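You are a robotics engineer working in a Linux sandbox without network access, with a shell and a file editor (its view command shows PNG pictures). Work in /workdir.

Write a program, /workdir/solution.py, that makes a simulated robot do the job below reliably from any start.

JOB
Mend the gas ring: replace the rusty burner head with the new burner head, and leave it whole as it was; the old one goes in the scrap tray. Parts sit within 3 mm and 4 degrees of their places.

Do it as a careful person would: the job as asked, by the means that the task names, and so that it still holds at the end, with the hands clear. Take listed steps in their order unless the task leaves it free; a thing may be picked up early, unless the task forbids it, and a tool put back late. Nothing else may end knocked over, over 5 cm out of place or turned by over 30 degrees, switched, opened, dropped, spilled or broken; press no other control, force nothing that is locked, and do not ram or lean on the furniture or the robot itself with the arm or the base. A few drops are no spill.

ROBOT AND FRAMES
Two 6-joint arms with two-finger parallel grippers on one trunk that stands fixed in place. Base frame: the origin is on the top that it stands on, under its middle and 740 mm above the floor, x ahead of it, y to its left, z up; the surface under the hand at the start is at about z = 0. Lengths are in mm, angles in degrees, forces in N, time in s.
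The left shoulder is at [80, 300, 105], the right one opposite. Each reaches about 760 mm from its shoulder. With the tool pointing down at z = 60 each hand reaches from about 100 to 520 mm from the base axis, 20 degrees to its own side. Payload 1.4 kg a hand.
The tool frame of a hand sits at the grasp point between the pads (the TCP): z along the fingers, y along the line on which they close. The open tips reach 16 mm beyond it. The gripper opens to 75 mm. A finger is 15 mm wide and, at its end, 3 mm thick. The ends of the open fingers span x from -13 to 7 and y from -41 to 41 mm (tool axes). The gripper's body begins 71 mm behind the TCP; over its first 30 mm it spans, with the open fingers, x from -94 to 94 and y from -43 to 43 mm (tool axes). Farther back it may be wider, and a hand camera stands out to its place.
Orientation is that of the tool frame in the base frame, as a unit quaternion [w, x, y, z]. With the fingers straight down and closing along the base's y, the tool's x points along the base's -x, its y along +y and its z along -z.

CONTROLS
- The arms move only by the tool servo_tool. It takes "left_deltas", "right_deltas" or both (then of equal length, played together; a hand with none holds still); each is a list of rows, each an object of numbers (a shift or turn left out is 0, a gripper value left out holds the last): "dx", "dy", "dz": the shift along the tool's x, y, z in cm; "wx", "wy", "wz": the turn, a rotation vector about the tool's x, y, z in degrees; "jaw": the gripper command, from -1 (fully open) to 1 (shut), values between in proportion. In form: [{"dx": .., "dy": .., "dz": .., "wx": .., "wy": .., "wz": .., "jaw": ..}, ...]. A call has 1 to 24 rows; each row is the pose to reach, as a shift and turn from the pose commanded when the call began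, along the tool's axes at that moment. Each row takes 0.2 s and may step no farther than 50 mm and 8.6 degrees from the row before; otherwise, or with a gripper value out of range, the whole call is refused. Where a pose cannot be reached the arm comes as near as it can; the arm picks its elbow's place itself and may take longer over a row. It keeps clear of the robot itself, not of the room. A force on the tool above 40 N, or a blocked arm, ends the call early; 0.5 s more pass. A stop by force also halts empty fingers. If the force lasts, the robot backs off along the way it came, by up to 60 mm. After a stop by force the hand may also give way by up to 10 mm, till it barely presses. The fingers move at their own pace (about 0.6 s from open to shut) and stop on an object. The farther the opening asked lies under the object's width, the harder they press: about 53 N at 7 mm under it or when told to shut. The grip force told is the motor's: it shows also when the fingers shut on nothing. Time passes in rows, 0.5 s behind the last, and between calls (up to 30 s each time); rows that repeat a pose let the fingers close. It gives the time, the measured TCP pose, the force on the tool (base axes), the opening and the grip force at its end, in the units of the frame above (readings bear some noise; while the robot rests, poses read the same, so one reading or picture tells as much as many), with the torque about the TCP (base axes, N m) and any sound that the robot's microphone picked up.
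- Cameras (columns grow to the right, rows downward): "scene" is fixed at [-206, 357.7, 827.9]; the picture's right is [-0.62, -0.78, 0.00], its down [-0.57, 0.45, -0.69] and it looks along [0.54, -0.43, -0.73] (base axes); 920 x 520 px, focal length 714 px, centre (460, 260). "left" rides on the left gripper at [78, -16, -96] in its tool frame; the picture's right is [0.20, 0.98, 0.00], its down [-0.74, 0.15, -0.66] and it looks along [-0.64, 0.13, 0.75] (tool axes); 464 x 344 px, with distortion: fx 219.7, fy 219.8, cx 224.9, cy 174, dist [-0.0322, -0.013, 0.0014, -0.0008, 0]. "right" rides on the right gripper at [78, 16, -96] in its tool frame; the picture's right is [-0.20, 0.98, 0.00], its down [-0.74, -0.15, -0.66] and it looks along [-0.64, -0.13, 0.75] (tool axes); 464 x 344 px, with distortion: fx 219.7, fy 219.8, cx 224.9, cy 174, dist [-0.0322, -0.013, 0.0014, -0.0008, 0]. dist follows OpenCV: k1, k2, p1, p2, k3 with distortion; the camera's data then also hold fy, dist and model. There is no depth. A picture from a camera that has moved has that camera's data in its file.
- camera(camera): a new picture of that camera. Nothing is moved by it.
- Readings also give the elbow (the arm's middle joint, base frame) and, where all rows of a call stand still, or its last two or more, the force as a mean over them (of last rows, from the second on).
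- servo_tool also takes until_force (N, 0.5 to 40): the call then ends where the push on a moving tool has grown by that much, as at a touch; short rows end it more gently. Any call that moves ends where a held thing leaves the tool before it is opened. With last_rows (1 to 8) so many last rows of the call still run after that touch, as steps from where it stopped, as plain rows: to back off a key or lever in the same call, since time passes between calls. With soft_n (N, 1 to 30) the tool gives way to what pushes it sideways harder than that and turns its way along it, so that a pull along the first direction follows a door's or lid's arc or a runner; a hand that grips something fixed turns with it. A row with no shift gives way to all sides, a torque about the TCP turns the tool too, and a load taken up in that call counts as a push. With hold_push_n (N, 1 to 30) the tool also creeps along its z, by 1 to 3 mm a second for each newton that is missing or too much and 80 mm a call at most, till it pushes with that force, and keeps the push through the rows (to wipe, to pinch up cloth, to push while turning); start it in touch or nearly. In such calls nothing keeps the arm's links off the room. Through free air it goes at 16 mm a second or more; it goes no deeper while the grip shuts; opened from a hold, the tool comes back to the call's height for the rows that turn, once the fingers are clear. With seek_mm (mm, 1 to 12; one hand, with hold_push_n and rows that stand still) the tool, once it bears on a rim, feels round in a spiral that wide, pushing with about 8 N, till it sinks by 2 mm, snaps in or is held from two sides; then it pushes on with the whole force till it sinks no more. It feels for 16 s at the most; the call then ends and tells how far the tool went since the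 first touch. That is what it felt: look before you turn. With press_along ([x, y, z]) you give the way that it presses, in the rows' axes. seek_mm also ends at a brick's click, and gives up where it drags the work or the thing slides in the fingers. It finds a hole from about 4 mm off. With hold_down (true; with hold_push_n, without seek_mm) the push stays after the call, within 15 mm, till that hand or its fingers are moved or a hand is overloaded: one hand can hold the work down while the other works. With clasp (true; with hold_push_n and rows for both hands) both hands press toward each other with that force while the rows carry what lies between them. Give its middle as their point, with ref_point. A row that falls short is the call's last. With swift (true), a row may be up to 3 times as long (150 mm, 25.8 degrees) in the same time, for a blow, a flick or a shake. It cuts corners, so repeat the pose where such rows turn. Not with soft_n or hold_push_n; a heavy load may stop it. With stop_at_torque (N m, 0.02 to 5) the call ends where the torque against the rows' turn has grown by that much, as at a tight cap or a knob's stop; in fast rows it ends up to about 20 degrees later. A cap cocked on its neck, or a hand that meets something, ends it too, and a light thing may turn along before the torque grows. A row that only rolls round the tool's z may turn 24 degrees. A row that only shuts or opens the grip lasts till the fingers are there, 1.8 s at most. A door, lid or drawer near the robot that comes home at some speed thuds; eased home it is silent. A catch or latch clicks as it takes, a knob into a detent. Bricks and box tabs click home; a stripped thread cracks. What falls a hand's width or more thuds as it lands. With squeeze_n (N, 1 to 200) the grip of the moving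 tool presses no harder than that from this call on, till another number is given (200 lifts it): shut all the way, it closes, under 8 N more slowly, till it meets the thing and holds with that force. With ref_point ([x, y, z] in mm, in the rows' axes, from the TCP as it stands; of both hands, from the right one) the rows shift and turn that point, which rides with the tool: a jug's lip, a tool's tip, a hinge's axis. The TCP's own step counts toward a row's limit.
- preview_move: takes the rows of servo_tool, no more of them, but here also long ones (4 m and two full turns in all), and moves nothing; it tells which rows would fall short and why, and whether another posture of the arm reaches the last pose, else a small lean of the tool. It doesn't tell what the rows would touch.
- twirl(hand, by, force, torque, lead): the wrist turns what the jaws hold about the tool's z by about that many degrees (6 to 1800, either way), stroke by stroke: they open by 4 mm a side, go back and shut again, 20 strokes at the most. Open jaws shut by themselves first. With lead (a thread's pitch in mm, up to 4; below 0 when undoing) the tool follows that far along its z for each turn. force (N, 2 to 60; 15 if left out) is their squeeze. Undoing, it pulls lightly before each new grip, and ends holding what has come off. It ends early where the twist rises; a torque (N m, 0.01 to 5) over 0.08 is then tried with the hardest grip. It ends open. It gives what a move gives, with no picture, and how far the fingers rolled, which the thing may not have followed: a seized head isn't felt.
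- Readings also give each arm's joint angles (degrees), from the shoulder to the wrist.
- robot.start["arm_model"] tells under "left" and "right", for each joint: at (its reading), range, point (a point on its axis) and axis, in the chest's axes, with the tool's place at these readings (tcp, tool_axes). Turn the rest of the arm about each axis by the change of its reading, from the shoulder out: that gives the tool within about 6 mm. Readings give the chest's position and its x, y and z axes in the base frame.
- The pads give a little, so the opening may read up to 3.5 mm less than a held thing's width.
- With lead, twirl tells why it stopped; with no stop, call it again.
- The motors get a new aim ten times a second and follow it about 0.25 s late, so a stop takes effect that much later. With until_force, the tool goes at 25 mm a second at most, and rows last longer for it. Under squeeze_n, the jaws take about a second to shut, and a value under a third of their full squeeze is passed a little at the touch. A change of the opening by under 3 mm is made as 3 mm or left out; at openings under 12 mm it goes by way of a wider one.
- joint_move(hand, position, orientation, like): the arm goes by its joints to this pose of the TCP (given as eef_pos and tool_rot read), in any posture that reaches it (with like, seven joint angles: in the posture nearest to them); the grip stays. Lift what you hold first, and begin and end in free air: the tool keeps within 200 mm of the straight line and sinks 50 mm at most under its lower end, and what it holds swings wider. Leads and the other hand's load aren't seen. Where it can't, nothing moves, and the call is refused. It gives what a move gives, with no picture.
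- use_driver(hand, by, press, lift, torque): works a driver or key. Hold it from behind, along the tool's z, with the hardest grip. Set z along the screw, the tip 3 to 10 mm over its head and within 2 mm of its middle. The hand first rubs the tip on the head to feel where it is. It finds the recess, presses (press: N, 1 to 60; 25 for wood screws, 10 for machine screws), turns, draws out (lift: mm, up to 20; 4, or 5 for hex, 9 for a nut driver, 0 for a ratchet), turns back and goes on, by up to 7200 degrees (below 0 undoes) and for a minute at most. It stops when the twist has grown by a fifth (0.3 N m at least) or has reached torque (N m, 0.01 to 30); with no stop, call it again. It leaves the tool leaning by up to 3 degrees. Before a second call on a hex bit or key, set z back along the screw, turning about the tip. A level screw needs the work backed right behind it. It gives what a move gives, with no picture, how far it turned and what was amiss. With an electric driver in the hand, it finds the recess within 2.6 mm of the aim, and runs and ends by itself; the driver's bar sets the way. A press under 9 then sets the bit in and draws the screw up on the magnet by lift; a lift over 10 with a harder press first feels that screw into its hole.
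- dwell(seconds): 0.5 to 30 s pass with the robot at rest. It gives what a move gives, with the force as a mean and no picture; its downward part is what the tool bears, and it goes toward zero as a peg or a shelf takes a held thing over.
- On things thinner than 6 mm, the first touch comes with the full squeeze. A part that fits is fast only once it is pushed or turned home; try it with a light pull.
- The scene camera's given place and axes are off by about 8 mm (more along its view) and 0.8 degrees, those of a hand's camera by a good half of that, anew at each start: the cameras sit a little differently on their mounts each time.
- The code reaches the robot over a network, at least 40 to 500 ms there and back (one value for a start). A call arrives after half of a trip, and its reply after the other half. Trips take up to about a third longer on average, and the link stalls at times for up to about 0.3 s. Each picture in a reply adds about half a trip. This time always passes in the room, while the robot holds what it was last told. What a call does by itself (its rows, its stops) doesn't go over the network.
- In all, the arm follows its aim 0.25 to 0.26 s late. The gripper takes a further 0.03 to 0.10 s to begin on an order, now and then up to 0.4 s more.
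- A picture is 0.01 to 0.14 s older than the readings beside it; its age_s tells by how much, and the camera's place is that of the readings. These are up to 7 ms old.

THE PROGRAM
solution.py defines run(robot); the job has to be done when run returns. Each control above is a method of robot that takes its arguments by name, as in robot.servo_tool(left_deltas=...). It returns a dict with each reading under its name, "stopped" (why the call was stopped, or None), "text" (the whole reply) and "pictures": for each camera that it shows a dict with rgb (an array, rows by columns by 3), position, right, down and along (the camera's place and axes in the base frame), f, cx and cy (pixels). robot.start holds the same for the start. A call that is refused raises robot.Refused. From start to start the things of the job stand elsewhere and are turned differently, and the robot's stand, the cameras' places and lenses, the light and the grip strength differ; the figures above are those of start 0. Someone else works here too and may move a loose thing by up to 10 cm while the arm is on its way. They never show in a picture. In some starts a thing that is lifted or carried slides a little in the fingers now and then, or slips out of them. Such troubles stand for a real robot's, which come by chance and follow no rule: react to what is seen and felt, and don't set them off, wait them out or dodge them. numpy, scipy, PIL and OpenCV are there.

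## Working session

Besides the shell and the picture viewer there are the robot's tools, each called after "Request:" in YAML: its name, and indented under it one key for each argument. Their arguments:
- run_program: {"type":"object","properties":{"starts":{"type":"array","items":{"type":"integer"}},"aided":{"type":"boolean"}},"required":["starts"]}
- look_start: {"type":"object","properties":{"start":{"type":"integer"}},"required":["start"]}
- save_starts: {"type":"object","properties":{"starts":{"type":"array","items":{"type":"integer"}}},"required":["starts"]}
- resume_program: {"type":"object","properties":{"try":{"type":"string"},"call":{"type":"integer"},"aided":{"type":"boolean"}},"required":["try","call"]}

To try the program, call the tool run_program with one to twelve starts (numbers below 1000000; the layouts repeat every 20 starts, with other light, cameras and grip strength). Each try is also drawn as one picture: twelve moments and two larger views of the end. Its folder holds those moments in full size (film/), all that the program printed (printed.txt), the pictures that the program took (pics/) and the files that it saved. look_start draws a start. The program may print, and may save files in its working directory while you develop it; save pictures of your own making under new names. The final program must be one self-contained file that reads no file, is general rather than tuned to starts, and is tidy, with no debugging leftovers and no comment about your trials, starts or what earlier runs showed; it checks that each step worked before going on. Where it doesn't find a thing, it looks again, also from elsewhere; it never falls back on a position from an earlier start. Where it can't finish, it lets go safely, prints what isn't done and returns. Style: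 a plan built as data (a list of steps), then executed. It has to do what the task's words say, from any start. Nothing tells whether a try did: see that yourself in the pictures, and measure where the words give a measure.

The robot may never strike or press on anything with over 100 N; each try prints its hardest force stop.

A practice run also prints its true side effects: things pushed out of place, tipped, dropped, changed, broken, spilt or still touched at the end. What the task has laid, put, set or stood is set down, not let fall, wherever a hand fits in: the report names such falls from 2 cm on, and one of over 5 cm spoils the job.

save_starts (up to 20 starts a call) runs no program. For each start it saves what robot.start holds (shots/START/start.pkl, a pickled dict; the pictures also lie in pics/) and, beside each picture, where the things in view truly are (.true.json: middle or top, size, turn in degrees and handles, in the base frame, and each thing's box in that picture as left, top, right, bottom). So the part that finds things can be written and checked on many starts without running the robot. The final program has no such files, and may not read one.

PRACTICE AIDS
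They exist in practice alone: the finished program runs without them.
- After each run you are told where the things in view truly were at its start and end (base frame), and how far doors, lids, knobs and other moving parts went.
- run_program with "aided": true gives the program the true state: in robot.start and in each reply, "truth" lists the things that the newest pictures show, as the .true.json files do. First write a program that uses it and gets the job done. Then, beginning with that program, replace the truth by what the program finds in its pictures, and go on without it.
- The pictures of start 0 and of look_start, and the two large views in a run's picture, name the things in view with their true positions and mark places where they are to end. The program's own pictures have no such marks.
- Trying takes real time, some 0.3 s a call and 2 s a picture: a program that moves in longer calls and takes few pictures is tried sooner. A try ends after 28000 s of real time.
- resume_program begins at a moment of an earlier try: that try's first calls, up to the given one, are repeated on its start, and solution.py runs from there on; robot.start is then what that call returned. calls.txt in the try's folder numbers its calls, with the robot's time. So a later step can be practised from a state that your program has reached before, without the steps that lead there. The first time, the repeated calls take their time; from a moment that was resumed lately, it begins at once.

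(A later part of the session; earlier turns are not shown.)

Request:
run_program:
  starts: [1,0]
  aided: true

```text
start 1: the program ran to its end; ended at 326 s after 246 calls; force stops 0; side effects: none; picture: runs/007_start1/film.png
truly, at the start (base frame, mm): gas ring middle [336.0, 72.0, 39.0], turned -60.0 degrees; new burner head middle [267.0, -199.0, 17.0], turned 33.0 degrees; flame ring middle [326.0, 66.0, 94.0], turned -60.0 degrees; burner cap middle [326.0, 66.0, 99.0], turned -60.0 degrees; pan support middle [326.0, 66.0, 93.0], turned -60.0 degrees; rusty burner head middle [326.0, 66.0, 79.0], turned -60.0 degrees; scrap tray top [450.0, -299.0, 4.0], turned -117.0 degrees; scrap tray middle [450.0, -299.0, 16.0], turned -117.0 degrees; leaflet middle [632.0, 132.0, 133.0], turned -88.0 degrees; gas ring knob middle [254.0, -45.0, 34.0], turned to 0.0 degrees (shut 0.0, open 90.0)
truly, at the end (base frame, mm): gas ring middle [336.0, 72.0, 39.0], turned -60.0 degrees; new burner head middle [327.0, 66.0, 79.0], turned 61.0 degrees; flame ring middle [327.0, 66.0, 94.0], turned -62.0 degrees; burner cap middle [327.0, 67.0, 99.0], turned -49.0 degrees; pan support middle [328.0, 65.0, 93.0], turned -60.0 degrees; rusty burner head middle [451.0, -299.0, 21.0], turned -113.0 degrees; scrap tray top [450.0, -299.0, 4.0], turned -117.0 degrees; scrap tray middle [450.0, -299.0, 16.0], turned -117.0 degrees; gas ring knob middle [254.0, -45.0, 34.0], turned to 0.0 degrees (shut 0.0, open 90.0); leaflet middle [632.0, 132.0, 133.0], turned -88.0 degrees
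truly, parts that move: gas ring knob turns from 0 (shut) to 90 (open) degrees: 0 at the start, 0 to 0 on the way, 0 at the end

start 0: the program ran to its end; ended at 72 s after 41 calls; force stops 0; side effects: ring cap is still touched; picture: runs/007_start0/film.png
truly, at the start (base frame, mm): gas ring middle [327.0, 173.0, 39.0], turned -85.0 degrees; new burner head middle [158.0, -84.0, 17.0], turned -86.0 degrees; flame ring middle [315.0, 172.0, 94.0], turned -85.0 degrees; burner cap middle [315.0, 172.0, 99.0], turned -85.0 degrees; pan support middle [315.0, 172.0, 93.0], turned -85.0 degrees; rusty burner head middle [315.0, 172.0, 79.0], turned -85.0 degrees; scrap tray top [378.0, -206.0, 4.0], turned 93.0 degrees; scrap tray middle [378.0, -206.0, 16.0], turned 93.0 degrees; gas ring knob middle [203.0, 103.0, 34.0], turned to 0.0 degrees (shut 0.0, open 90.0); leaflet middle [615.0, 8.0, 133.0], turned -85.0 degrees
truly, at the end (base frame, mm): gas ring middle [327.0, 173.0, 39.0], turned -85.0 degrees; new burner head middle [158.0, -84.0, 17.0], turned -86.0 degrees; flame ring middle [315.0, 172.0, 94.0], turned -85.0 degrees; burner cap middle [480.0, 347.0, 58.0], turned -53.0 degrees; pan support middle [337.0, 432.0, 31.0], turned -20.0 degrees; rusty burner head middle [315.0, 172.0, 79.0], turned -85.0 degrees; scrap tray top [378.0, -206.0, 4.0], turned 93.0 degrees; scrap tray middle [378.0, -206.0, 16.0], turned 93.0 degrees; leaflet middle [615.0, 8.0, 133.0], turned -85.0 degrees; gas ring knob middle [203.0, 103.0, 34.0], turned to 0.0 degrees (shut 0.0, open 90.0)
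truly, parts that move: gas ring knob turns from 0 (shut) to 90 (open) degrees: 0 at the start, 0 to 0 on the way, 0 at the end
"solution.py", line 1130, in bring
    self.put(leg)
    ~~~~~~~~^^^^^
  File "solution.py", line 1189, in g
    try: r=fn(self,*a,**k)
           ~~^^^^^^^^^^^^^
  File "solution.py", line 1097, in put
    target = self.aim(arm, leg)
  File "solution.py", line 1069, in aim
    raise Failure(f"the place for the {part.name} is not bare")
<run_path>.Failure: the place for the burner cap is not bare
```

```bash
cd /workdir && cat runs/007_start1/log.txt | cut -c1-230 | grep -v "settle\| jaws\| go " ; tail -22 runs/007_start0/log.txt | head -8 | cut -c1-230; ls runs/007_start0/pics | tail -3
```

```text
[0 t0] calibrate  => True Fit(0.86 n124)
[0 t0] calibrate  => True Fit(0.85 n124)
[1 t0] find_anywhere gas ring  None 0.30 => 0.78 [314.7  83.2   0. ] yaw120.6 tilt0.0
[1 t0] find_anywhere scrap tray  None 0.30 => 0.78 [ 445.8 -283.4    0. ] yaw152.6 tilt0.0
[1 t0] find_anywhere leaflet  None 0.30 => 0.85 [527.7 152.1   0. ] yaw-87.6 tilt0.0
[1 t0] find_anywhere new burner head  None 0.30 => 0.48 [ 255.2 -188.3    0. ] yaw0.0 tilt0.0
[4 t15] find_anywhere new burner head  None 0.48 => 0.71 [ 254.7 -188.5    0. ] yaw0.0 tilt0.0
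[4 t15] next_leg pan support None left,right => Leg(3.4 left lean 16 -> [268. 419.]) 
[7 t22] recognise left  gas ring => True Fit(0.78 n660) [324.  59.   0.] yaw118.6 tilt0.0 resid [ 0. -0.  0. -0. -0.  0.] truth [336.0, 72.0, 39.0] yaw -60.0 tilt 0 z [0.0, 78.0]
[7 t22] next_leg pan support None left => Leg(2.5 left lean 8 -> [364. 371.]) 
[11 t28] recognise left  gas ring => True Fit(0.80 n671) [323.1  60.4   0. ] yaw119.1 tilt0.0 resid [-0.1 -0.  -0.   0.   0.1 -0. ] truth [336.0, 72.0, 39.0] yaw -60.0 tilt 0 z [0.0, 78.0]
[17 t35] measure_load left  => None Fit(0.88 n245) [320.2  63.3  76.7] yaw-61.3 tilt1.3 held [-32.4   0.3  65.4] gap 4.6 truth [323.0, 68.0, 107.0] yaw -60.0 tilt 1 z [74.0, 140.0]
[17 t35] pick pan support None => Leg(2.5 left lean 8 -> [364. 371.]) 
[20 t40] measure_load left  => None Fit(0.93 n245) [361.9 364.3  44.7] yaw-32.0 tilt1.1 held [-32.4   0.3  65.4] gap 4.6 truth [364.0, 367.0, 77.0] yaw -31.0 tilt 2 z [42.0, 112.0]
[20 t40] is_bare left  [364. 371.   0.] yaw-31.8 tilt0.0 105 => True 
[24 t45] lower left [364. 371.   0.] yaw-31.8 tilt0.0 => -0.32 at [323.2 362.3  59.7] F[0.9, -1.1, 2.5] gap 4.6
[26 t48] put Leg(2.5 left lean 8 -> [364. 371.]) => None 
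[28 t50] report pan support Fit(0.96 n289) [ 2.2 -1.3 -1.9 -0.3 -1.1  0.1] => None truth [365.0, 373.0, 31.0] yaw -31.0 tilt 0 z [0.0, 62.0]
[28 t50] check left pan support None => None 
[28 t50] bring pan support table => None 
[28 t50] next_leg burner cap None left,right => Leg(3.0 right lean 16 -> [ 376. -145.]) 
[34 t61] recognise right  gas ring => True Fit(0.80 n563) [316.7  73.6   0. ] yaw122.4 tilt0.0 resid [ 0.  -0.1 -0.  -0.1 -0.  -0. ] truth [336.0, 72.0, 39.0] yaw -60.0 tilt 0 z [0.0, 78.0]
[34 t61] next_leg burner cap None right => Leg(2.8 right lean 16 -> [ 376. -145.]) 
[41 t69] recognise right  gas ring => True Fit(0.80 n523) [316.4  73.    0. ] yaw122.5 tilt0.0 resid [ 0.  -0.1  0.  -0.1 -0.  -0. ] truth [336.0, 72.0, 39.0] yaw -60.0 tilt 0 z [0.0, 78.0]
[48 t76] measure_load right  => None Fit(0.39 n57) [314.4  72.5  97.3] yaw55.8 tilt0.7 held [ 6.2  0.  30. ] gap 36.5 truth [324.0, 65.0, 107.0] yaw -60.0 tilt 1 z [96.0, 119.0]
[48 t76] pick burner cap None => Leg(2.8 right lean 16 -> [ 376. -145.]) 
[51 t81] measure_load right  => None Fit(0.91 n50) [ 376.2 -144.1   31.7] yaw26.4 tilt1.3 held [ 7.2 -0.2 31.1] gap 36.5 truth [384.0, -146.0, 44.0] yaw -89.0 tilt 1 z [33.0, 56.0]
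[51 t81] is_bare right  [ 376. -145.    0.] yaw26.1 tilt0.0 29 => True 
[55 t85] lower right [ 376. -145.    0.] yaw26.1 tilt0.0 => -1.95 at [ 374.7 -145.5   29.9] F[0.5, 0.3, 2.8] gap 36.5
[57 t88] put Leg(2.8 right lean 16 -> [ 376. -145.]) => None 
[59 t89] report burner cap Fit(0.98 n64) [ 1.2 -0.1 -2.1 -0.   0.8  0. ] => None truth [384.0, -147.0, 11.0] yaw -89.0 tilt 0 z [0.0, 22.0]
[59 t89] check right burner cap None => None 
[59 t89] bring burner cap table => None 
[59 t89] next_leg flame ring None left,right => Leg(2.8 right lean 16 -> [ 328. -445.]) 
[63 t96] recognise right  gas ring => True Fit(0.78 n581) [317.   73.3   0. ] yaw122.5 tilt0.0 resid [ 0.1 -0.1  0.  -0.1 -0.1  0. ] truth [336.0, 72.0, 39.0] yaw -60.0 tilt 0 z [0.0, 78.0]
[63 t96] next_leg flame ring None right => Leg(2.8 right lean 16 -> [ 328. -445.]) 
[67 t101] recognise right  gas ring => True Fit(0.75 n515) [317.9  72.1   0. ] yaw122.4 tilt0.0 resid [ 0.1  0.1  0.2  0.  -0.1  0.1] truth [336.0, 72.0, 39.0] yaw -60.0 tilt 0 z [0.0, 78.0]
[74 t108] measure_load right  => None Fit(0.66 n137) [319.1  72.7  98.4] yaw55.3 tilt0.2 held [  3.9 -32.4  26.3] gap 14.9 truth [327.0, 68.0, 105.0] yaw -57.0 tilt 1 z [97.0, 113.0]
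[74 t108] pick flame ring None => Leg(2.8 right lean 16 -> [ 328. -445.]) 
[78 t116] measure_load right  => None Fit(0.87 n137) [ 328.1 -441.7   32.8] yaw-27.9 tilt0.5 held [  3.6 -32.8  26.3] gap 14.9 truth [338.0, -439.0, 41.0] yaw -140.0 tilt 1 z [33.0, 50.0]
[78 t116] is_bare right  [ 328. -445.    0.] yaw-28.4 tilt0.0 50 => True 
[81 t120] lower right [ 328. -445.    0.] yaw-28.4 tilt0.0 => -0.45 at [ 341.4 -416.2   26.6] F[0.2, 0.4, 0.3] gap 14.9
[83 t123] put Leg(2.8 right lean 16 -> [ 328. -445.]) => None 
[85 t124] report flame ring Fit(0.90 n173) [ 2.1 -0.6 -1.8 -1.2 -0.2  0. ] => None truth [339.0, -443.0, 8.0] yaw -141.0 tilt 0 z [0.0, 15.0]
[85 t124] check right flame ring None => None 
[85 t124] bring flame ring table => None 
[85 t124] next_leg rusty burner head scrap tray left,right => Leg(0.7 right lean 16 -> scrap tray) 
[90 t134] recognise right  gas ring => True Fit(0.80 n589) [315.9  71.5   0. ] yaw122.5 tilt0.0 resid [ 0.  -0.2 -0.1 -0.1  0.  -0. ] truth [336.0, 72.0, 39.0] yaw -60.0 tilt 0 z [0.0, 78.0]
[90 t134] next_leg rusty burner head scrap tray right => Leg(0.7 right lean 16 -> scrap tray) 
[94 t138] recognise right  gas ring => True Fit(0.76 n586) [316.1  71.3   0. ] yaw122.3 tilt0.0 resid [ 0.  -0.1  0.  -0.1 -0.  -0. ] truth [336.0, 72.0, 39.0] yaw -60.0 tilt 0 z [0.0, 78.0]
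[100 t145] measure_load right  => None Fit(0.67 n181) [315.1  69.1  79.4] yaw55.3 tilt0.8 held [10.4 -0.1 41.7] gap 46.8 truth [325.0, 65.0, 96.0] yaw -59.0 tilt 2 z [79.0, 114.0]
[100 t145] pick rusty burner head scrap tray => Leg(0.7 right lean 16 -> scrap tray) 
[103 t151] measure_load right  => None Fit(0.74 n180) [ 451.9 -303.4   41.2] yaw-0.8 tilt2.4 held [11.2 -0.  40.9] gap 46.8 truth [462.0, -304.0, 61.0] yaw -115.0 tilt 2 z [43.0, 79.0]
[103 t151] recognise right  scrap tray => True Fit(0.99 n49) [ 442.  -299.1    0. ] yaw155.7 tilt0.0 resid [ -1.   -0.   -0.8  -0.1  -0.  -90.1] truth [450.0, -299.0, 16.0] yaw -117.0 tilt 0 z [0.0, 32.0]
[110 t158] measure_load right  => None Fit(0.69 n181) [ 443.  -298.4   17.6] yaw1.9 tilt0.8 held [11.2  0.1 40.1] gap 46.8 truth [451.0, -299.0, 34.0] yaw -113.0 tilt 1 z [17.0, 51.0]
[110 t158] recognise right  scrap tray => True Fit(0.87 n68) [ 443.1 -298.7    0. ] yaw155.5 tilt0.0 resid [ 0.4  0.   0.3  0.7 -0.  -0.1] truth [450.0, -299.0, 16.0] yaw -117.0 tilt 0 z [0.0, 32.0]
[112 t160] lower right [ 443.1 -298.7    4. ] yaw1.9 tilt0.0 => -0.26 at [ 442.6 -298.2   45.4] F[-1.3, -0.1, -0.6] gap 46.8
[114 t163] put Leg(0.7 right lean 16 -> scrap tray) => None 
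[116 t164] recognise right  scrap tray => True Fit(0.99 n62) [ 442.7 -299.1    0. ] yaw155.6 tilt0.0 resid [-0.2  0.1  0.1  0.8 -0.2 -0.2] truth [450.0, -299.0, 16.0] yaw -117.0 tilt 0 z [0.0, 32.0]
[116 t164] report rusty burner head Fit(0.81 n186) [-1.2 -0.  -0.   0.5  0.  -0. ] => None truth [451.0, -299.0, 21.0] yaw -113.0 tilt 0 z [4.0, 37.0]
[116 t164] check right rusty burner head scrap tray => None 
[116 t164] bring rusty burner head scrap tray => None 
[116 t164] next_leg new burner head gas ring left,right => Leg(0.7 right lean 16 -> gas ring) 
[119 t169] recognise right  new burner head => True Fit(0.53 n182) [ 256.9 -196.1    0. ] yaw5.7 tilt0.0 resid [-0.2 -0.2  0.5 -0.1 -0.3 -5.8] truth [267.0, -199.0, 17.0] yaw 33.0 tilt 0 z [0.0, 33.0]
[119 t169] next_leg new burner head gas ring right => Leg(0.7 right lean 16 -> gas ring) 
[123 t173] recognise right  new burner head => False Fit(0.48 n191) [ 256.9 -196.1    0. ] yaw5.7 tilt0.0 resid [ 0.3 -0.2  0.6 -0.3 -0.3 -5.7] truth [267.0, -199.0, 17.0] yaw 33.0 tilt 0 z [0.0, 33.0]
[126 t176] recognise right  new burner head => True Fit(0.57 n193) [ 257.3 -195.2    0. ] yaw5.7 tilt0.0 resid [ 0.4  0.1 -0.4 -0.  -0.2  0.1] truth [267.0, -199.0, 17.0] yaw 33.0 tilt 0 z [0.0, 33.0]
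[133 t186] measure_load right  => None Fit(0.48 n180) [ 248.6 -199.4   13.2] yaw27.8 tilt1.9 held [10.5 -0.  41.8] gap 46.8 truth [257.0, -203.0, 29.0] yaw 33.0 tilt 2 z [11.0, 47.0]
[133 t186] pick new burner head gas ring => Leg(0.7 right lean 16 -> gas ring) 
[136 t192] measure_load right  => None Fit(0.40 n180) [315.5  70.1 100.4] yaw55.5 tilt0.6 held [10.5 -0.  41.8] gap 46.8 truth [325.0, 64.0, 116.0] yaw 61.0 tilt 1 z [99.0, 134.0]
[136 t192] recognise right  gas ring => True Fit(0.93 n293) [316.4  73.8   0. ] yaw122.3 tilt0.0 resid [-0.   0.1  0.1  0.1  0.   0.1] truth [336.0, 72.0, 39.0] yaw -60.0 tilt 0 z [0.0, 78.0]
[141 t196] measure_load right  => None Fit(0.37 n180) [317.1  72.3  86.2] yaw55.1 tilt0.3 held [10.5 -0.  41.8] gap 46.8 truth [325.0, 67.0, 103.0] yaw 61.0 tilt 1 z [86.0, 120.0]
[141 t196] recognise right  gas ring => True Fit(0.89 n317) [318.5  72.3   0. ] yaw122.1 tilt0.0 resid [-0.   0.1  0.1  0.1 -0.   0.1] truth [336.0, 72.0, 39.0] yaw -60.0 tilt 0 z [0.0, 78.0]
[143 t199] lower right [318.5  72.3  62. ] yaw55.2 tilt0.0 => 0.32 at [317.4  72.2 105.4] F[-0.5, -0.5, -0.3] gap 46.8
[145 t202] put Leg(0.7 right lean 16 -> gas ring) => None 
[147 t203] recognise right  gas ring => True Fit(0.83 n413) [318.   72.6   0. ] yaw122.1 tilt0.0 resid [-0.   0.1  0.1  0.1  0.1  0. ] truth [336.0, 72.0, 39.0] yaw -60.0 tilt 0 z [0.0, 78.0]
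[147 t203] report new burner head Fit(0.29 n182) [ 0.2  0.3 -0.3 -0.1 -0.1  0. ] => None truth [326.0, 67.0, 79.0] yaw 61.0 tilt 0 z [62.0, 95.0]
[147 t203] check right new burner head gas ring => None 
[147 t203] bring new burner head gas ring => None 
[147 t203] next_leg flame ring gas ring left,right => Leg(0.7 right lean 16 -> gas ring) 
[151 t212] recognise right  flame ring => True Fit(0.91 n178) [ 331.6 -446.8    0. ] yaw-37.3 tilt0.0 resid [ 0.5 -0.2 -0.5 -1.1 -0.   8.9] truth [339.0, -443.0, 8.0] yaw -141.0 tilt 0 z [0.0, 15.0]
[151 t212] next_leg flame ring gas ring right => Leg(0.7 right lean 16 -> gas ring) 
[156 t217] recognise right  flame ring => True Fit(0.89 n158) [ 331.9 -447.5    0. ] yaw-27.8 tilt0.0 resid [-0.  -0.  -0.  -0.9  0.2 -9.4] truth [339.0, -443.0, 8.0] yaw -141.0 tilt 0 z [0.0, 15.0]
[163 t224] measure_load right  => None Fit(0.83 n135) [ 330.1 -445.9   14.5] yaw-18.7 tilt1.6 held [  3.7 -32.3  24.3] gap 14.9 truth [337.0, -443.0, 21.0] yaw -139.0 tilt 1 z [13.0, 29.0]
[163 t224] pick flame ring gas ring => Leg(0.7 right lean 16 -> gas ring) 
[166 t232] measure_load right  => None Fit(0.81 n136) [319.   70.9 117.5] yaw55.3 tilt1.3 held [  3.6 -32.4  24.5] gap 14.9 truth [327.0, 63.0, 124.0] yaw -65.0 tilt 1 z [116.0, 132.0]
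[166 t232] recognise right  gas ring => True Fit(0.68 n426) [317.6  74.4   0. ] yaw122.3 tilt0.0 resid [-0.   0.1 -0.   0.1 -0.   0. ] truth [336.0, 72.0, 39.0] yaw -60.0 tilt 0 z [0.0, 78.0]
[169 t234] measure_load right  => None Fit(0.81 n134) [317.7  74.6 103.2] yaw55.3 tilt0.4 held [  3.7 -32.2  24.3] gap 14.9 truth [326.0, 67.0, 109.0] yaw -65.0 tilt 0 z [101.0, 117.0]
[169 t234] recognise right  gas ring => True Fit(0.69 n370) [318.4  73.4   0. ] yaw122.1 tilt0.0 resid [ 0.1 -0.   0.2 -0.  -0.1  0.1] truth [336.0, 72.0, 39.0] yaw -60.0 tilt 0 z [0.0, 78.0]
[171 t237] lower right [318.4  73.4  86. ] yaw55.3 tilt0.0 => 2.06 at [289.6  89.7 112.8] F[-0.4, 0.6, 0.6] gap 14.9
[173 t240] put Leg(0.7 right lean 16 -> gas ring) => None 
[175 t241] recognise right  gas ring => True Fit(0.78 n404) [319.4  72.9   0. ] yaw122.2 tilt0.0 resid [ 0.  -0.  -0.1  0.  -0.1 -0. ] truth [336.0, 72.0, 39.0] yaw -60.0 tilt 0 z [0.0, 78.0]
[175 t241] report flame ring Fit(0.89 n146) [ 0.7  0.5  0.8 -0.1 -0.  -0. ] => None truth [326.0, 67.0, 94.0] yaw -63.0 tilt 0 z [86.0, 101.0]
[175 t241] check right flame ring gas ring => None 
[175 t241] bring flame ring gas ring => None 
[175 t241] next_leg burner cap gas ring left,right => Leg(1.0 right lean 16 -> gas ring) 
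[178 t246] recognise right  burner cap => True Fit(0.99 n64) [ 376.6 -145.1    0. ] yaw23.8 tilt0.0 resid [ 1.4 -0.2 -2.4  0.1  1.5  2.4] truth [384.0, -147.0, 11.0] yaw -89.0 tilt 0 z [0.0, 22.0]
[178 t246] next_leg burner cap gas ring right => Leg(1.0 right lean 16 -> gas ring) 
[182 t250] recognise right  burner cap => True Fit(0.97 n64) [ 376.7 -144.7    0. ] yaw14.2 tilt0.0 resid [ 1.6 -0.  -1.9 -0.5  0.3  9.6] truth [384.0, -147.0, 11.0] yaw -89.0 tilt 0 z [0.0, 22.0]
[189 t257] measure_load right  => None Fit(0.93 n49) [ 374.9 -146.1   12.2] yaw16.5 tilt1.1 held [ 3.9 -0.6 29.4] gap 36.1 truth [382.0, -150.0, 24.0] yaw -89.0 tilt 1 z [12.0, 35.0]
[189 t257] pick burner cap gas ring => Leg(1.0 right lean 16 -> gas ring) 
[192 t262] measure_load right  => None Fit(0.72 n50) [321.4  71.6 126.5] yaw55.0 tilt2.0 held [ 3.9 -0.8 29.6] gap 36.1 truth [329.0, 65.0, 138.0] yaw -50.0 tilt 1 z [127.0, 149.0]
[192 t262] recognise right  gas ring => True Fit(0.80 n492) [317.4  73.8   0. ] yaw122.6 tilt0.0 resid [-0.2  0.4  0.2  0.2  0.2  0.1] truth [336.0, 72.0, 39.0] yaw -60.0 tilt 0 z [0.0, 78.0]
[197 t266] measure_load right  => None Fit(0.44 n50) [315.6  72.4 104.9] yaw55.7 tilt3.2 held [ 6.3 -0.  27. ] gap 36.1 truth [325.0, 68.0, 114.0] yaw -50.0 tilt 1 z [103.0, 126.0]
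[197 t266] recognise right  gas ring => True Fit(0.80 n458) [319.1  73.1   0. ] yaw122.7 tilt0.0 resid [-0.   0.1  0.2  0.   0.   0.1] truth [336.0, 72.0, 39.0] yaw -60.0 tilt 0 z [0.0, 78.0]
[202 t270] measure_load right  => None Fit(0.48 n50) [319.   73.6 104.9] yaw55.9 tilt0.8 held [ 6.2 -0.1 26.9] gap 36.1 truth [328.0, 69.0, 115.0] yaw -50.0 tilt 4 z [103.0, 127.0]
[202 t270] recognise right  gas ring => True Fit(0.77 n477) [318.2  72.5   0. ] yaw122.8 tilt0.0 resid [-0.   0.1 -0.   0.1 -0.   0.1] truth [336.0, 72.0, 39.0] yaw -60.0 tilt 0 z [0.0, 78.0]
[204 t273] lower right [318.2  72.5  88. ] yaw55.7 tilt0.0 => 1.73 at [318.5  71.2 117.4] F[-0.4, -0.4, 3.1] gap 36.1
[206 t276] put Leg(1.0 right lean 16 -> gas ring) => None 
[208 t277] recognise right  gas ring => True Fit(0.72 n526) [319.4  72.    0. ] yaw121.5 tilt0.0 resid [ 0.2  0.1 -0.1  0.2 -0.5 -0.3] truth [336.0, 72.0, 39.0] yaw -60.0 tilt 0 z [0.0, 78.0]
[208 t277] report burner cap Fit(0.44 n36) [-0.  -3.   0.1  0.3 -0.1  0. ] => None truth [327.0, 67.0, 99.0] yaw -49.0 tilt 0 z [88.0, 110.0]
[208 t277] check right burner cap gas ring => None 
[208 t277] bring burner cap gas ring => None 
[208 t277] next_leg pan support gas ring left,right => Leg(1.1 left lean 8 -> gas ring) 
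[213 t287] recognise left  pan support => True Fit(0.95 n261) [412.8 350.6   0. ] yaw147.5 tilt0.0 resid [ -0.2  -0.3  -0.7   0.1  -0.3 -90. ] truth [415.0, 358.0, 31.0] yaw -31.0 tilt 0 z [0.0, 62.0]
[213 t287] next_leg pan support gas ring left => Leg(1.2 left lean 8 -> gas ring) 
[218 t292] recognise left  pan support => True Fit(0.95 n294) [411.9 351.8   0. ] yaw147.6 tilt0.0 resid [-0.  -0.1 -0.3 -0.  -0.   0. ] truth [415.0, 358.0, 31.0] yaw -31.0 tilt 0 z [0.0, 62.0]
[225 t300] measure_load left  => None Fit(0.93 n244) [405.5 352.   10.1] yaw-32.4 tilt1.6 held [-31.4   0.3  65.4] gap 4.6 truth [410.0, 358.0, 41.0] yaw -31.0 tilt 2 z [7.0, 75.0]
[225 t300] pick pan support gas ring => Leg(1.2 left lean 8 -> gas ring) 
[228 t306] measure_load left  => None Fit(0.87 n244) [317.9  75.7 102.1] yaw-58.7 tilt0.8 held [-31.4   0.2  65.4] gap 4.6 truth [324.0, 81.0, 131.0] yaw -57.0 tilt 1 z [98.0, 164.0]
[228 t306] recognise left  gas ring => True Fit(0.73 n424) [321.   59.7   0. ] yaw117.9 tilt0.0 resid [ 0.3  0.5  0.5  0.3 -0.1  0. ] truth [336.0, 72.0, 39.0] yaw -60.0 tilt 0 z [0.0, 78.0]
[234 t310] measure_load left  => None Fit(0.86 n244) [321.   58.3  79.4] yaw-62.2 tilt0.4 held [-31.3   0.2  65.4] gap 4.6 truth [328.0, 65.0, 109.0] yaw -61.0 tilt 0 z [77.0, 141.0]
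[234 t310] recognise left  gas ring => True Fit(0.76 n402) [320.6  59.9   0. ] yaw118.9 tilt0.0 resid [ 0.1  0.3  0.3  0.2 -0.1 -0.1] truth [336.0, 72.0, 39.0] yaw -60.0 tilt 0 z [0.0, 78.0]
[239 t314] measure_load left  => None Fit(0.88 n244) [320.5  59.4  77. ] yaw-61.1 tilt0.1 held [-31.3   0.2  65.5] gap 4.6 truth [328.0, 65.0, 107.0] yaw -60.0 tilt 0 z [76.0, 139.0]
[239 t314] recognise left  gas ring => True Fit(0.74 n394) [320.5  59.9   0. ] yaw118.8 tilt0.0 resid [ 0.1  0.2  0.1  0.2 -0.1 -0. ] truth [336.0, 72.0, 39.0] yaw -60.0 tilt 0 z [0.0, 78.0]
[241 t317] lower left [320.5  59.9  62. ] yaw-61.2 tilt0.0 => 0.10 at [282.4  70.6 122.2] F[0.0, -0.7, -0.8] gap 4.6
[243 t320] put Leg(1.2 left lean 8 -> gas ring) => None 
[245 t321] recognise left  gas ring => True Fit(0.73 n509) [322.   61.1   0. ] yaw118.2 tilt0.0 resid [ 0.   0.2 -0.   0.2 -0.  -0. ] truth [336.0, 72.0, 39.0] yaw -60.0 tilt 0 z [0.0, 78.0]
[245 t321] report pan support Fit(0.88 n293) [ 0.9  0.4  0.   0.2 -0.4  0.7] => None truth [328.0, 65.0, 93.0] yaw -60.0 tilt 0 z [62.0, 124.0]
[245 t321] check left pan support gas ring => None 
[245 t321] bring pan support gas ring => None 
[41 t72] Traceback (most recent call last):
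  File "solution.py", line 1211, in run
    try: _run(REC[0])
         ~~~~^^^^^^^^
  File "solution.py", line 1154, in run
    job.bring(*step)
    ~~~~~~~~~^^^^^^^
  File "solution.py", line 1189, in g
048_left.png
052_left.json
052_left.png
```

View /workdir/runs/007_start1/film.png

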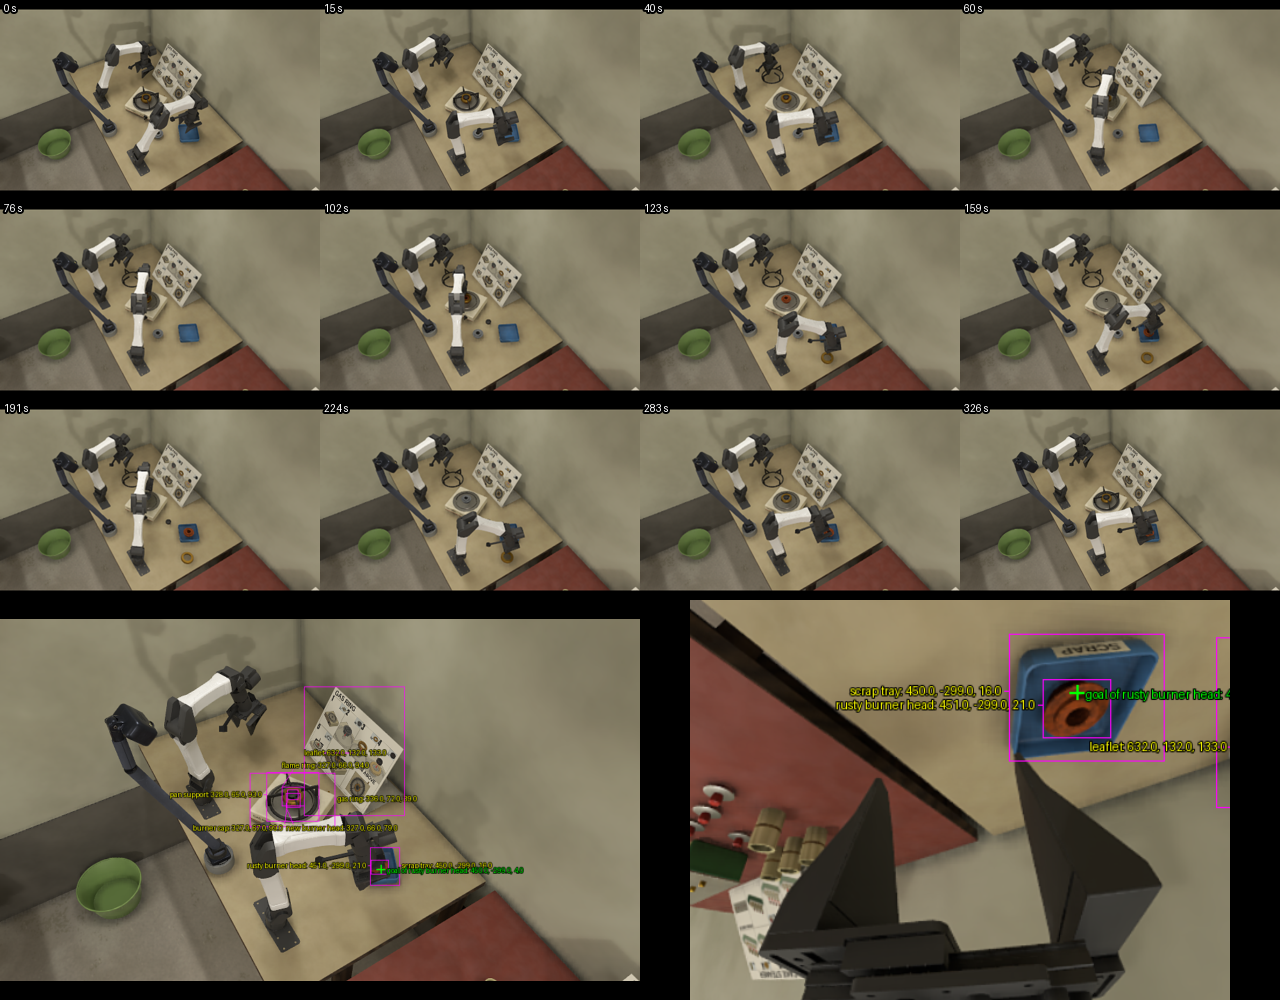

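```bash
cd /workdir; wc -l src/* exp/dbg.py tools/*
```

```text
   88 src/a_geometry.py
  107 src/b_shapes.py
   76 src/c_parts.py
  181 src/d_fit.py
  179 src/e_arm.py
  126 src/f_bench.py
  114 src/g_plan.py
  285 src/h_job.py
   58 exp/dbg.py
   13 tools/cal2.py
   34 tools/cal2a.py
   13 tools/cal3.py
   42 tools/cal_fingers.py
   12 tools/cal_head.py
   16 tools/cal_stove.py
   14 tools/common.py
   24 tools/det.py
   12 tools/det2.py
   54 tools/eng.py
   26 tools/kin.py
    3 tools/mk.sh
   10 tools/mont.py
   47 tools/pm.py
   50 tools/simplan.py
   12 tools/top.py
 1596 total
```

```bash
cd /workdir; cat src/a_geometry.py src/b_shapes.py src/c_parts.py
```

```text
from dataclasses import dataclass
from itertools import islice

import cv2
import numpy as np
from scipy.spatial.transform import Rotation

# ---------------------------------------------------------------- geometry

UP = np.array([0.0, 0.0, 1.0])


def frame(position=(0, 0, 0), rotation=None):
    pose = np.eye(4)
    pose[:3, 3] = position
    if rotation is not None:
        pose[:3, :3] = rotation
    return pose


def turn(vector):
    """Rotation matrix of a rotation vector in degrees."""
    return Rotation.from_rotvec(vector, degrees=True).as_matrix()


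def turn_of(rotation):
    return Rotation.from_matrix(rotation).as_rotvec(degrees=True)


def upright(position, yaw=0.0):
    return frame(position, turn(UP * yaw))


def inverse(pose):
    return frame(-pose[:3, :3].T @ pose[:3, 3], pose[:3, :3].T)


def apply(pose, points):
    return np.asarray(points, float) @ pose[:3, :3].T + pose[:3, 3]


def nudge(step):
    """Pose of a six-vector: shift in mm, then turn in degrees."""
    return frame(step[:3], turn(step[3:]))


def nudge_of(pose):
    return np.r_[pose[:3, 3], turn_of(pose[:3, :3])]


def shifted(pose, shift):
    return frame(pose[:3, 3] + shift, pose[:3, :3])


def unit(vectors):
    vectors = np.asarray(vectors, float)
    return vectors / np.maximum(np.linalg.norm(vectors, axis=-1, keepdims=True), 1e-9)


def heading(vector):
    return float(np.degrees(np.arctan2(vector[1], vector[0])))


def toward(angle):
    return np.array([np.cos(np.radians(angle)), np.sin(np.radians(angle)), 0.0])


def wrap(angle, period=360.0):
    return (angle + period / 2) % period - period / 2


def tilt_of(pose):
    return float(np.degrees(np.arccos(np.clip(pose[2, 2], -1, 1))))


def apart(a, b):
    """Horizontal distance of two points."""
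    return float(np.hypot(a[0] - b[0], a[1] - b[1]))


def grid(xs, ys, z=0.0):
    x, y = np.meshgrid(xs, ys, indexing="ij")
    return np.c_[x.ravel(), y.ravel(), np.full(x.size, z)]


def circle(radius, count, z=0.0):
    angle = np.arange(count) * 2 * np.pi / count
    return np.c_[radius * np.cos(angle), radius * np.sin(angle), np.full(count, z)]


# ---------------------------------------------------------------- shapes

# Colour channels as weights of red, green and blue; the last two are blind to the tan of a table.
BRIGHTNESS, WARMTH, GOLDNESS, REDNESS = range(4)
CHANNELS = np.array([[1 / 3, 1 / 3, 1 / 3], [0.5, 0.5, -1], [0.44, 0.48, -1.23], [1.32, -1.44, 0]], np.float32)
# How an edge shows: (channel, sign of the step going outward; 0 for either sign).
DARK, PALE, ANY = (BRIGHTNESS, 1), (BRIGHTNESS, -1), (BRIGHTNESS, 0)
BLUISH, BRASS, RUST = (WARMTH, 1), (GOLDNESS, -1), (REDNESS, -1)
EDGE = np.dtype([("point", float, 3), ("tangent", float, 3), ("faces", float, (2, 3)),
                 ("channel", int), ("sign", int), ("outline", bool)])


class Shape:
    """A rigid thing: sample points on its edges, and the solids that hide what lies behind."""

    def __init__(self):
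        self.edges = np.zeros(0, EDGE)
        self.lathes, self.blocks = [], []

    def _edge(self, points, tangents, faces, look, outline):
        edges = np.zeros(len(points), EDGE)
        edges["point"], edges["tangent"], edges["outline"] = points, tangents, outline
        edges["faces"][:, 0], edges["faces"][:, 1] = faces
        edges["channel"], edges["sign"] = look
        self.edges = np.concatenate([self.edges, edges])

    def lathe(self, profile, outlines=None, creases=None):
        """Add a solid of revolution; its (r, z) corners run counter-clockwise.

        Outlines count only where they bound the solid in the picture, creases only inside it.
        """
        profile = np.array(profile, float)
        low, high, reach = profile[:, 1].min(), profile[:, 1].max(), profile[:, 0].max()
        inside = np.zeros((int(4 * (high - low)) + 2, int(4 * reach) + 2), np.uint8)
        cv2.fillPoly(inside, [np.round(4 * (profile - [0, low])).astype(np.int32)], 1)
        self.lathes.append((inside.astype(bool), low, high, reach, DARK in (outlines or {}).values()))
        sides = unit(np.roll(profile, -1, 0) - profile)
        for outline, looks in ((True, outlines or {}), (False, creases or {})):
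            for index, look in looks.items():
                radius, height = profile[index]
                radial = circle(1, 40 if radius < 15 else 64 if radius < 30 else 96 if radius < 60 else 144)
                faces = [radial * dz - UP * dr for dr, dz in (sides[index - 1], sides[index])]
                self._edge(radial * radius + UP * height, np.cross(UP, radial), faces, look, outline)
        return self

    def block(self, first, second, look=None, counts=(0, 0, 0), trim=0.0):
        """Add the convex solid between two quadrilaterals.

        counts: samples on each side of the first, of the second, and between them; trim: rounded corners.
        """
        corners = np.array([*first, *second], float)
        quads = [(0, 1, 2, 3), (4, 5, 6, 7)] + [(i, (i + 1) % 4, (i + 1) % 4 + 4, i + 4) for i in range(4)]
        middles = np.array([corners[list(q)].mean(0) for q in quads])
        normals = unit([np.cross(corners[c] - corners[a], corners[d] - corners[b]) for a, b, c, d in quads])
        normals *= np.sign(np.sum(normals * (middles - corners.mean(0)), 1))[:, None]
        self.blocks.append((normals, np.sum(normals * middles, 1), look == DARK))
        for i in range(4):
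            j = (i + 1) % 4
            lines = ((i, j, 0, i + 2), (i + 4, j + 4, 1, i + 2), (i, i + 4, i + 2, (i - 1) % 4 + 2))
            for count, (a, b, *faces) in zip(counts, lines):
                if count:
                    along = unit(corners[b] - corners[a])
                    points = np.linspace(corners[a] + trim * along, corners[b] - trim * along, 2 * count + 1)[1::2]
                    self._edge(points, along, normals[faces], look, True)
        return self

    def blocks_rays(self, starts, rays, length, only_dark=False):
        """Which rays meet the thing (or only its dark solids) within that length."""
        hit = np.zeros(len(starts), bool)
        for normals, offsets, dark in self.blocks:
            if only_dark and not dark:
                continue
            room, rate = offsets - starts @ normals.T, rays @ normals.T
            when = room / np.where(np.abs(rate) < 1e-9, 1e-9, rate)
            enter = np.where(rate < 0, when, 0).max(1).clip(0)
            hit |= enter < np.minimum(np.where(rate >= 0, when, np.inf).min(1), length)
        for inside, low, high, reach, dark in self.lathes:
            if only_dark and not dark:
                continue
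            rise = np.where(np.abs(rays[:, 2]) < 1e-3, 1e-3, rays[:, 2])
            ends = np.sort((np.array([low, high]) - starts[:, 2:]) / rise[:, None], 1)
            ends = np.clip(ends, 0, np.broadcast_to(length, len(starts))[:, None])
            steps = ends[:, :1] + (ends[:, 1:] - ends[:, :1]) * np.linspace(0.01, 0.99, 30)
            path = starts[:, None] + steps[..., None] * rays[:, None]
            row = np.round(4 * (path[..., 2] - low)).astype(int).clip(0, inside.shape[0] - 1)
            column = np.round(4 * np.hypot(path[..., 0], path[..., 1]).clip(0, reach + 1)).astype(int)
            met = inside[row, column.clip(0, inside.shape[1] - 1)] & (column < inside.shape[1])
            hit |= met.any(1) & (ends[:, 1] > ends[:, 0])
        return hit


def rectangle(x0, x1, y0, y1, z):
    return np.array([[x0, y0, z], [x1, y0, z], [x1, y1, z], [x0, y1, z]], float)


def joined(members):
    """One shape out of (shape, height) pairs on a common axis."""
    whole = Shape()
    for shape, height in members:
        edges = shape.edges.copy()
        edges["point"] += UP * height
        whole.edges = np.concatenate([whole.edges, edges])
        whole.blocks += [(normals, offsets + normals[:, 2] * height, dark) for normals, offsets, dark in shape.blocks]
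        whole.lathes += [(inside, low + height, high + height, *rest) for inside, low, high, *rest in shape.lathes]
    return whole


# ---------------------------------------------------------------- how the things are made
# Each has its origin on its axis, at the height of its underside.

def make_support():
    shape = Shape().lathe([(80, 0), (90, 0), (90, 7), (80, 7)], {1: DARK, 2: DARK})
    for angle in (45, 135, 225, 315):
        spin = turn(UP * angle).T
        inner, outer = ([(r, -2.2, 49), (r, 2.2, 49), (r, 2.2, 62), (r, -2.2, 62)] @ spin for r in (31.4, 94.9))
        shape.block(inner, outer, DARK, (3, 3, 18))
        foot, top = (rectangle(83.8, 94.9, -2.2, 2.2, z) @ spin for z in (7, 49))
        shape.block(foot, top, DARK, (0, 0, 12))
    return shape


def make_stove():
    shape = Shape().block(*(rectangle(-120, 120, -109.6, 109.6, z) for z in (6, 57.3)), PALE, (0, 40, 0), 8)
    drip_tray = [(0, 58), (100, 58), (100, 62), (79, 62), (77, 70), (75.6, 70), (72.8, 62), (0, 62)]
    shape.lathe(drip_tray, {1: ANY, 2: ANY}, {5: ANY, 6: ANY})
    return shape.lathe([(8.9, 62), (11.5, 62), (11.5, 78), (8.9, 78)], {3: ANY}, {3: ANY})


def make_head(look):
    profile = [(12.9, 0), (25, 0), (25, 22.5), (36, 22.5), (36, 24.8), (24, 24.8), (24, 33), (12.9, 33)]
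    return Shape().lathe(profile, {1: look, 3: look, 4: look, 7: ANY}, {5: ANY, 6: ANY, 7: ANY})


def make_ring():
    profile = [(26.2, 0), (40, 0), (40, 8), (37.1, 15), (25, 15)]
    return Shape().lathe(profile, dict.fromkeys(range(5), BRASS), {4: ANY})


def make_cap():
    return Shape().lathe([(0, 0), (11, 0), (11, 7), (19, 7), (19, 19), (0, 22)], {3: DARK, 4: DARK})


def make_tray():
    return Shape().block(*(rectangle(-65, 65, -65, 65, z) for z in (0, 32)), BLUISH, (24, 24, 0), 12)


def make_leaflet():
    """A board that leans back along +y, with its origin in the middle of its foot."""
    front = np.array([[-210, 0, 0], [210, 0, 0], [210, 150, 265], [-210, 150, 265]], float)
    return Shape().block(front, front + [0, 3, -1], PALE, (40, 40, 0))


def make_fingers(gap):
    """The fingertips as the hand's camera sees them, in the tool's frame."""
    def section(side, z, thickness, back_z):
        front, back = (side * (gap / 2 - 0.28 + 0.048 * (16 - v)) for v in (z, back_z))
        x, out = -3.8 - 0.887 * (16 - back_z), side * thickness
        return [(x, back, back_z), (6, front, z), (6, front + out, z), (x, back + out, back_z)]

    shape = Shape()
    for side in (-1, 1):
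        knee = section(side, -10.7, 6.58, -10.7)
        shape.block(section(side, 16, 3.04, 14.5), knee, DARK, (3, 0, 10))
        shape.block(knee, section(side, -28.8, 13.2, -28.8), DARK, (0, 0, 18))
    return shape


def finger_sections(gap, side):
    """Cross-sections of a hull round one finger, from its tip to its root."""
    inner = side * (gap / 2 - 1.2)
    return [rectangle(-5 - 0.887 * (16 - z), 7, inner, inner + side * thickness, z)
            for z, thickness in ((17, 5), (-10, 10), (-66, 30))]


def make_hand(gap):
    """A hull round the fingers and the gripper's body, for what they hide."""
    shape = Shape().block(rectangle(-60, 22, -90, 90, -62), rectangle(-60, 22, -90, 90, -100))
    for side in (-1, 1):
        tip, knee, root = finger_sections(gap, side)
        shape.block(tip, knee).block(knee, root)
    return shape
```

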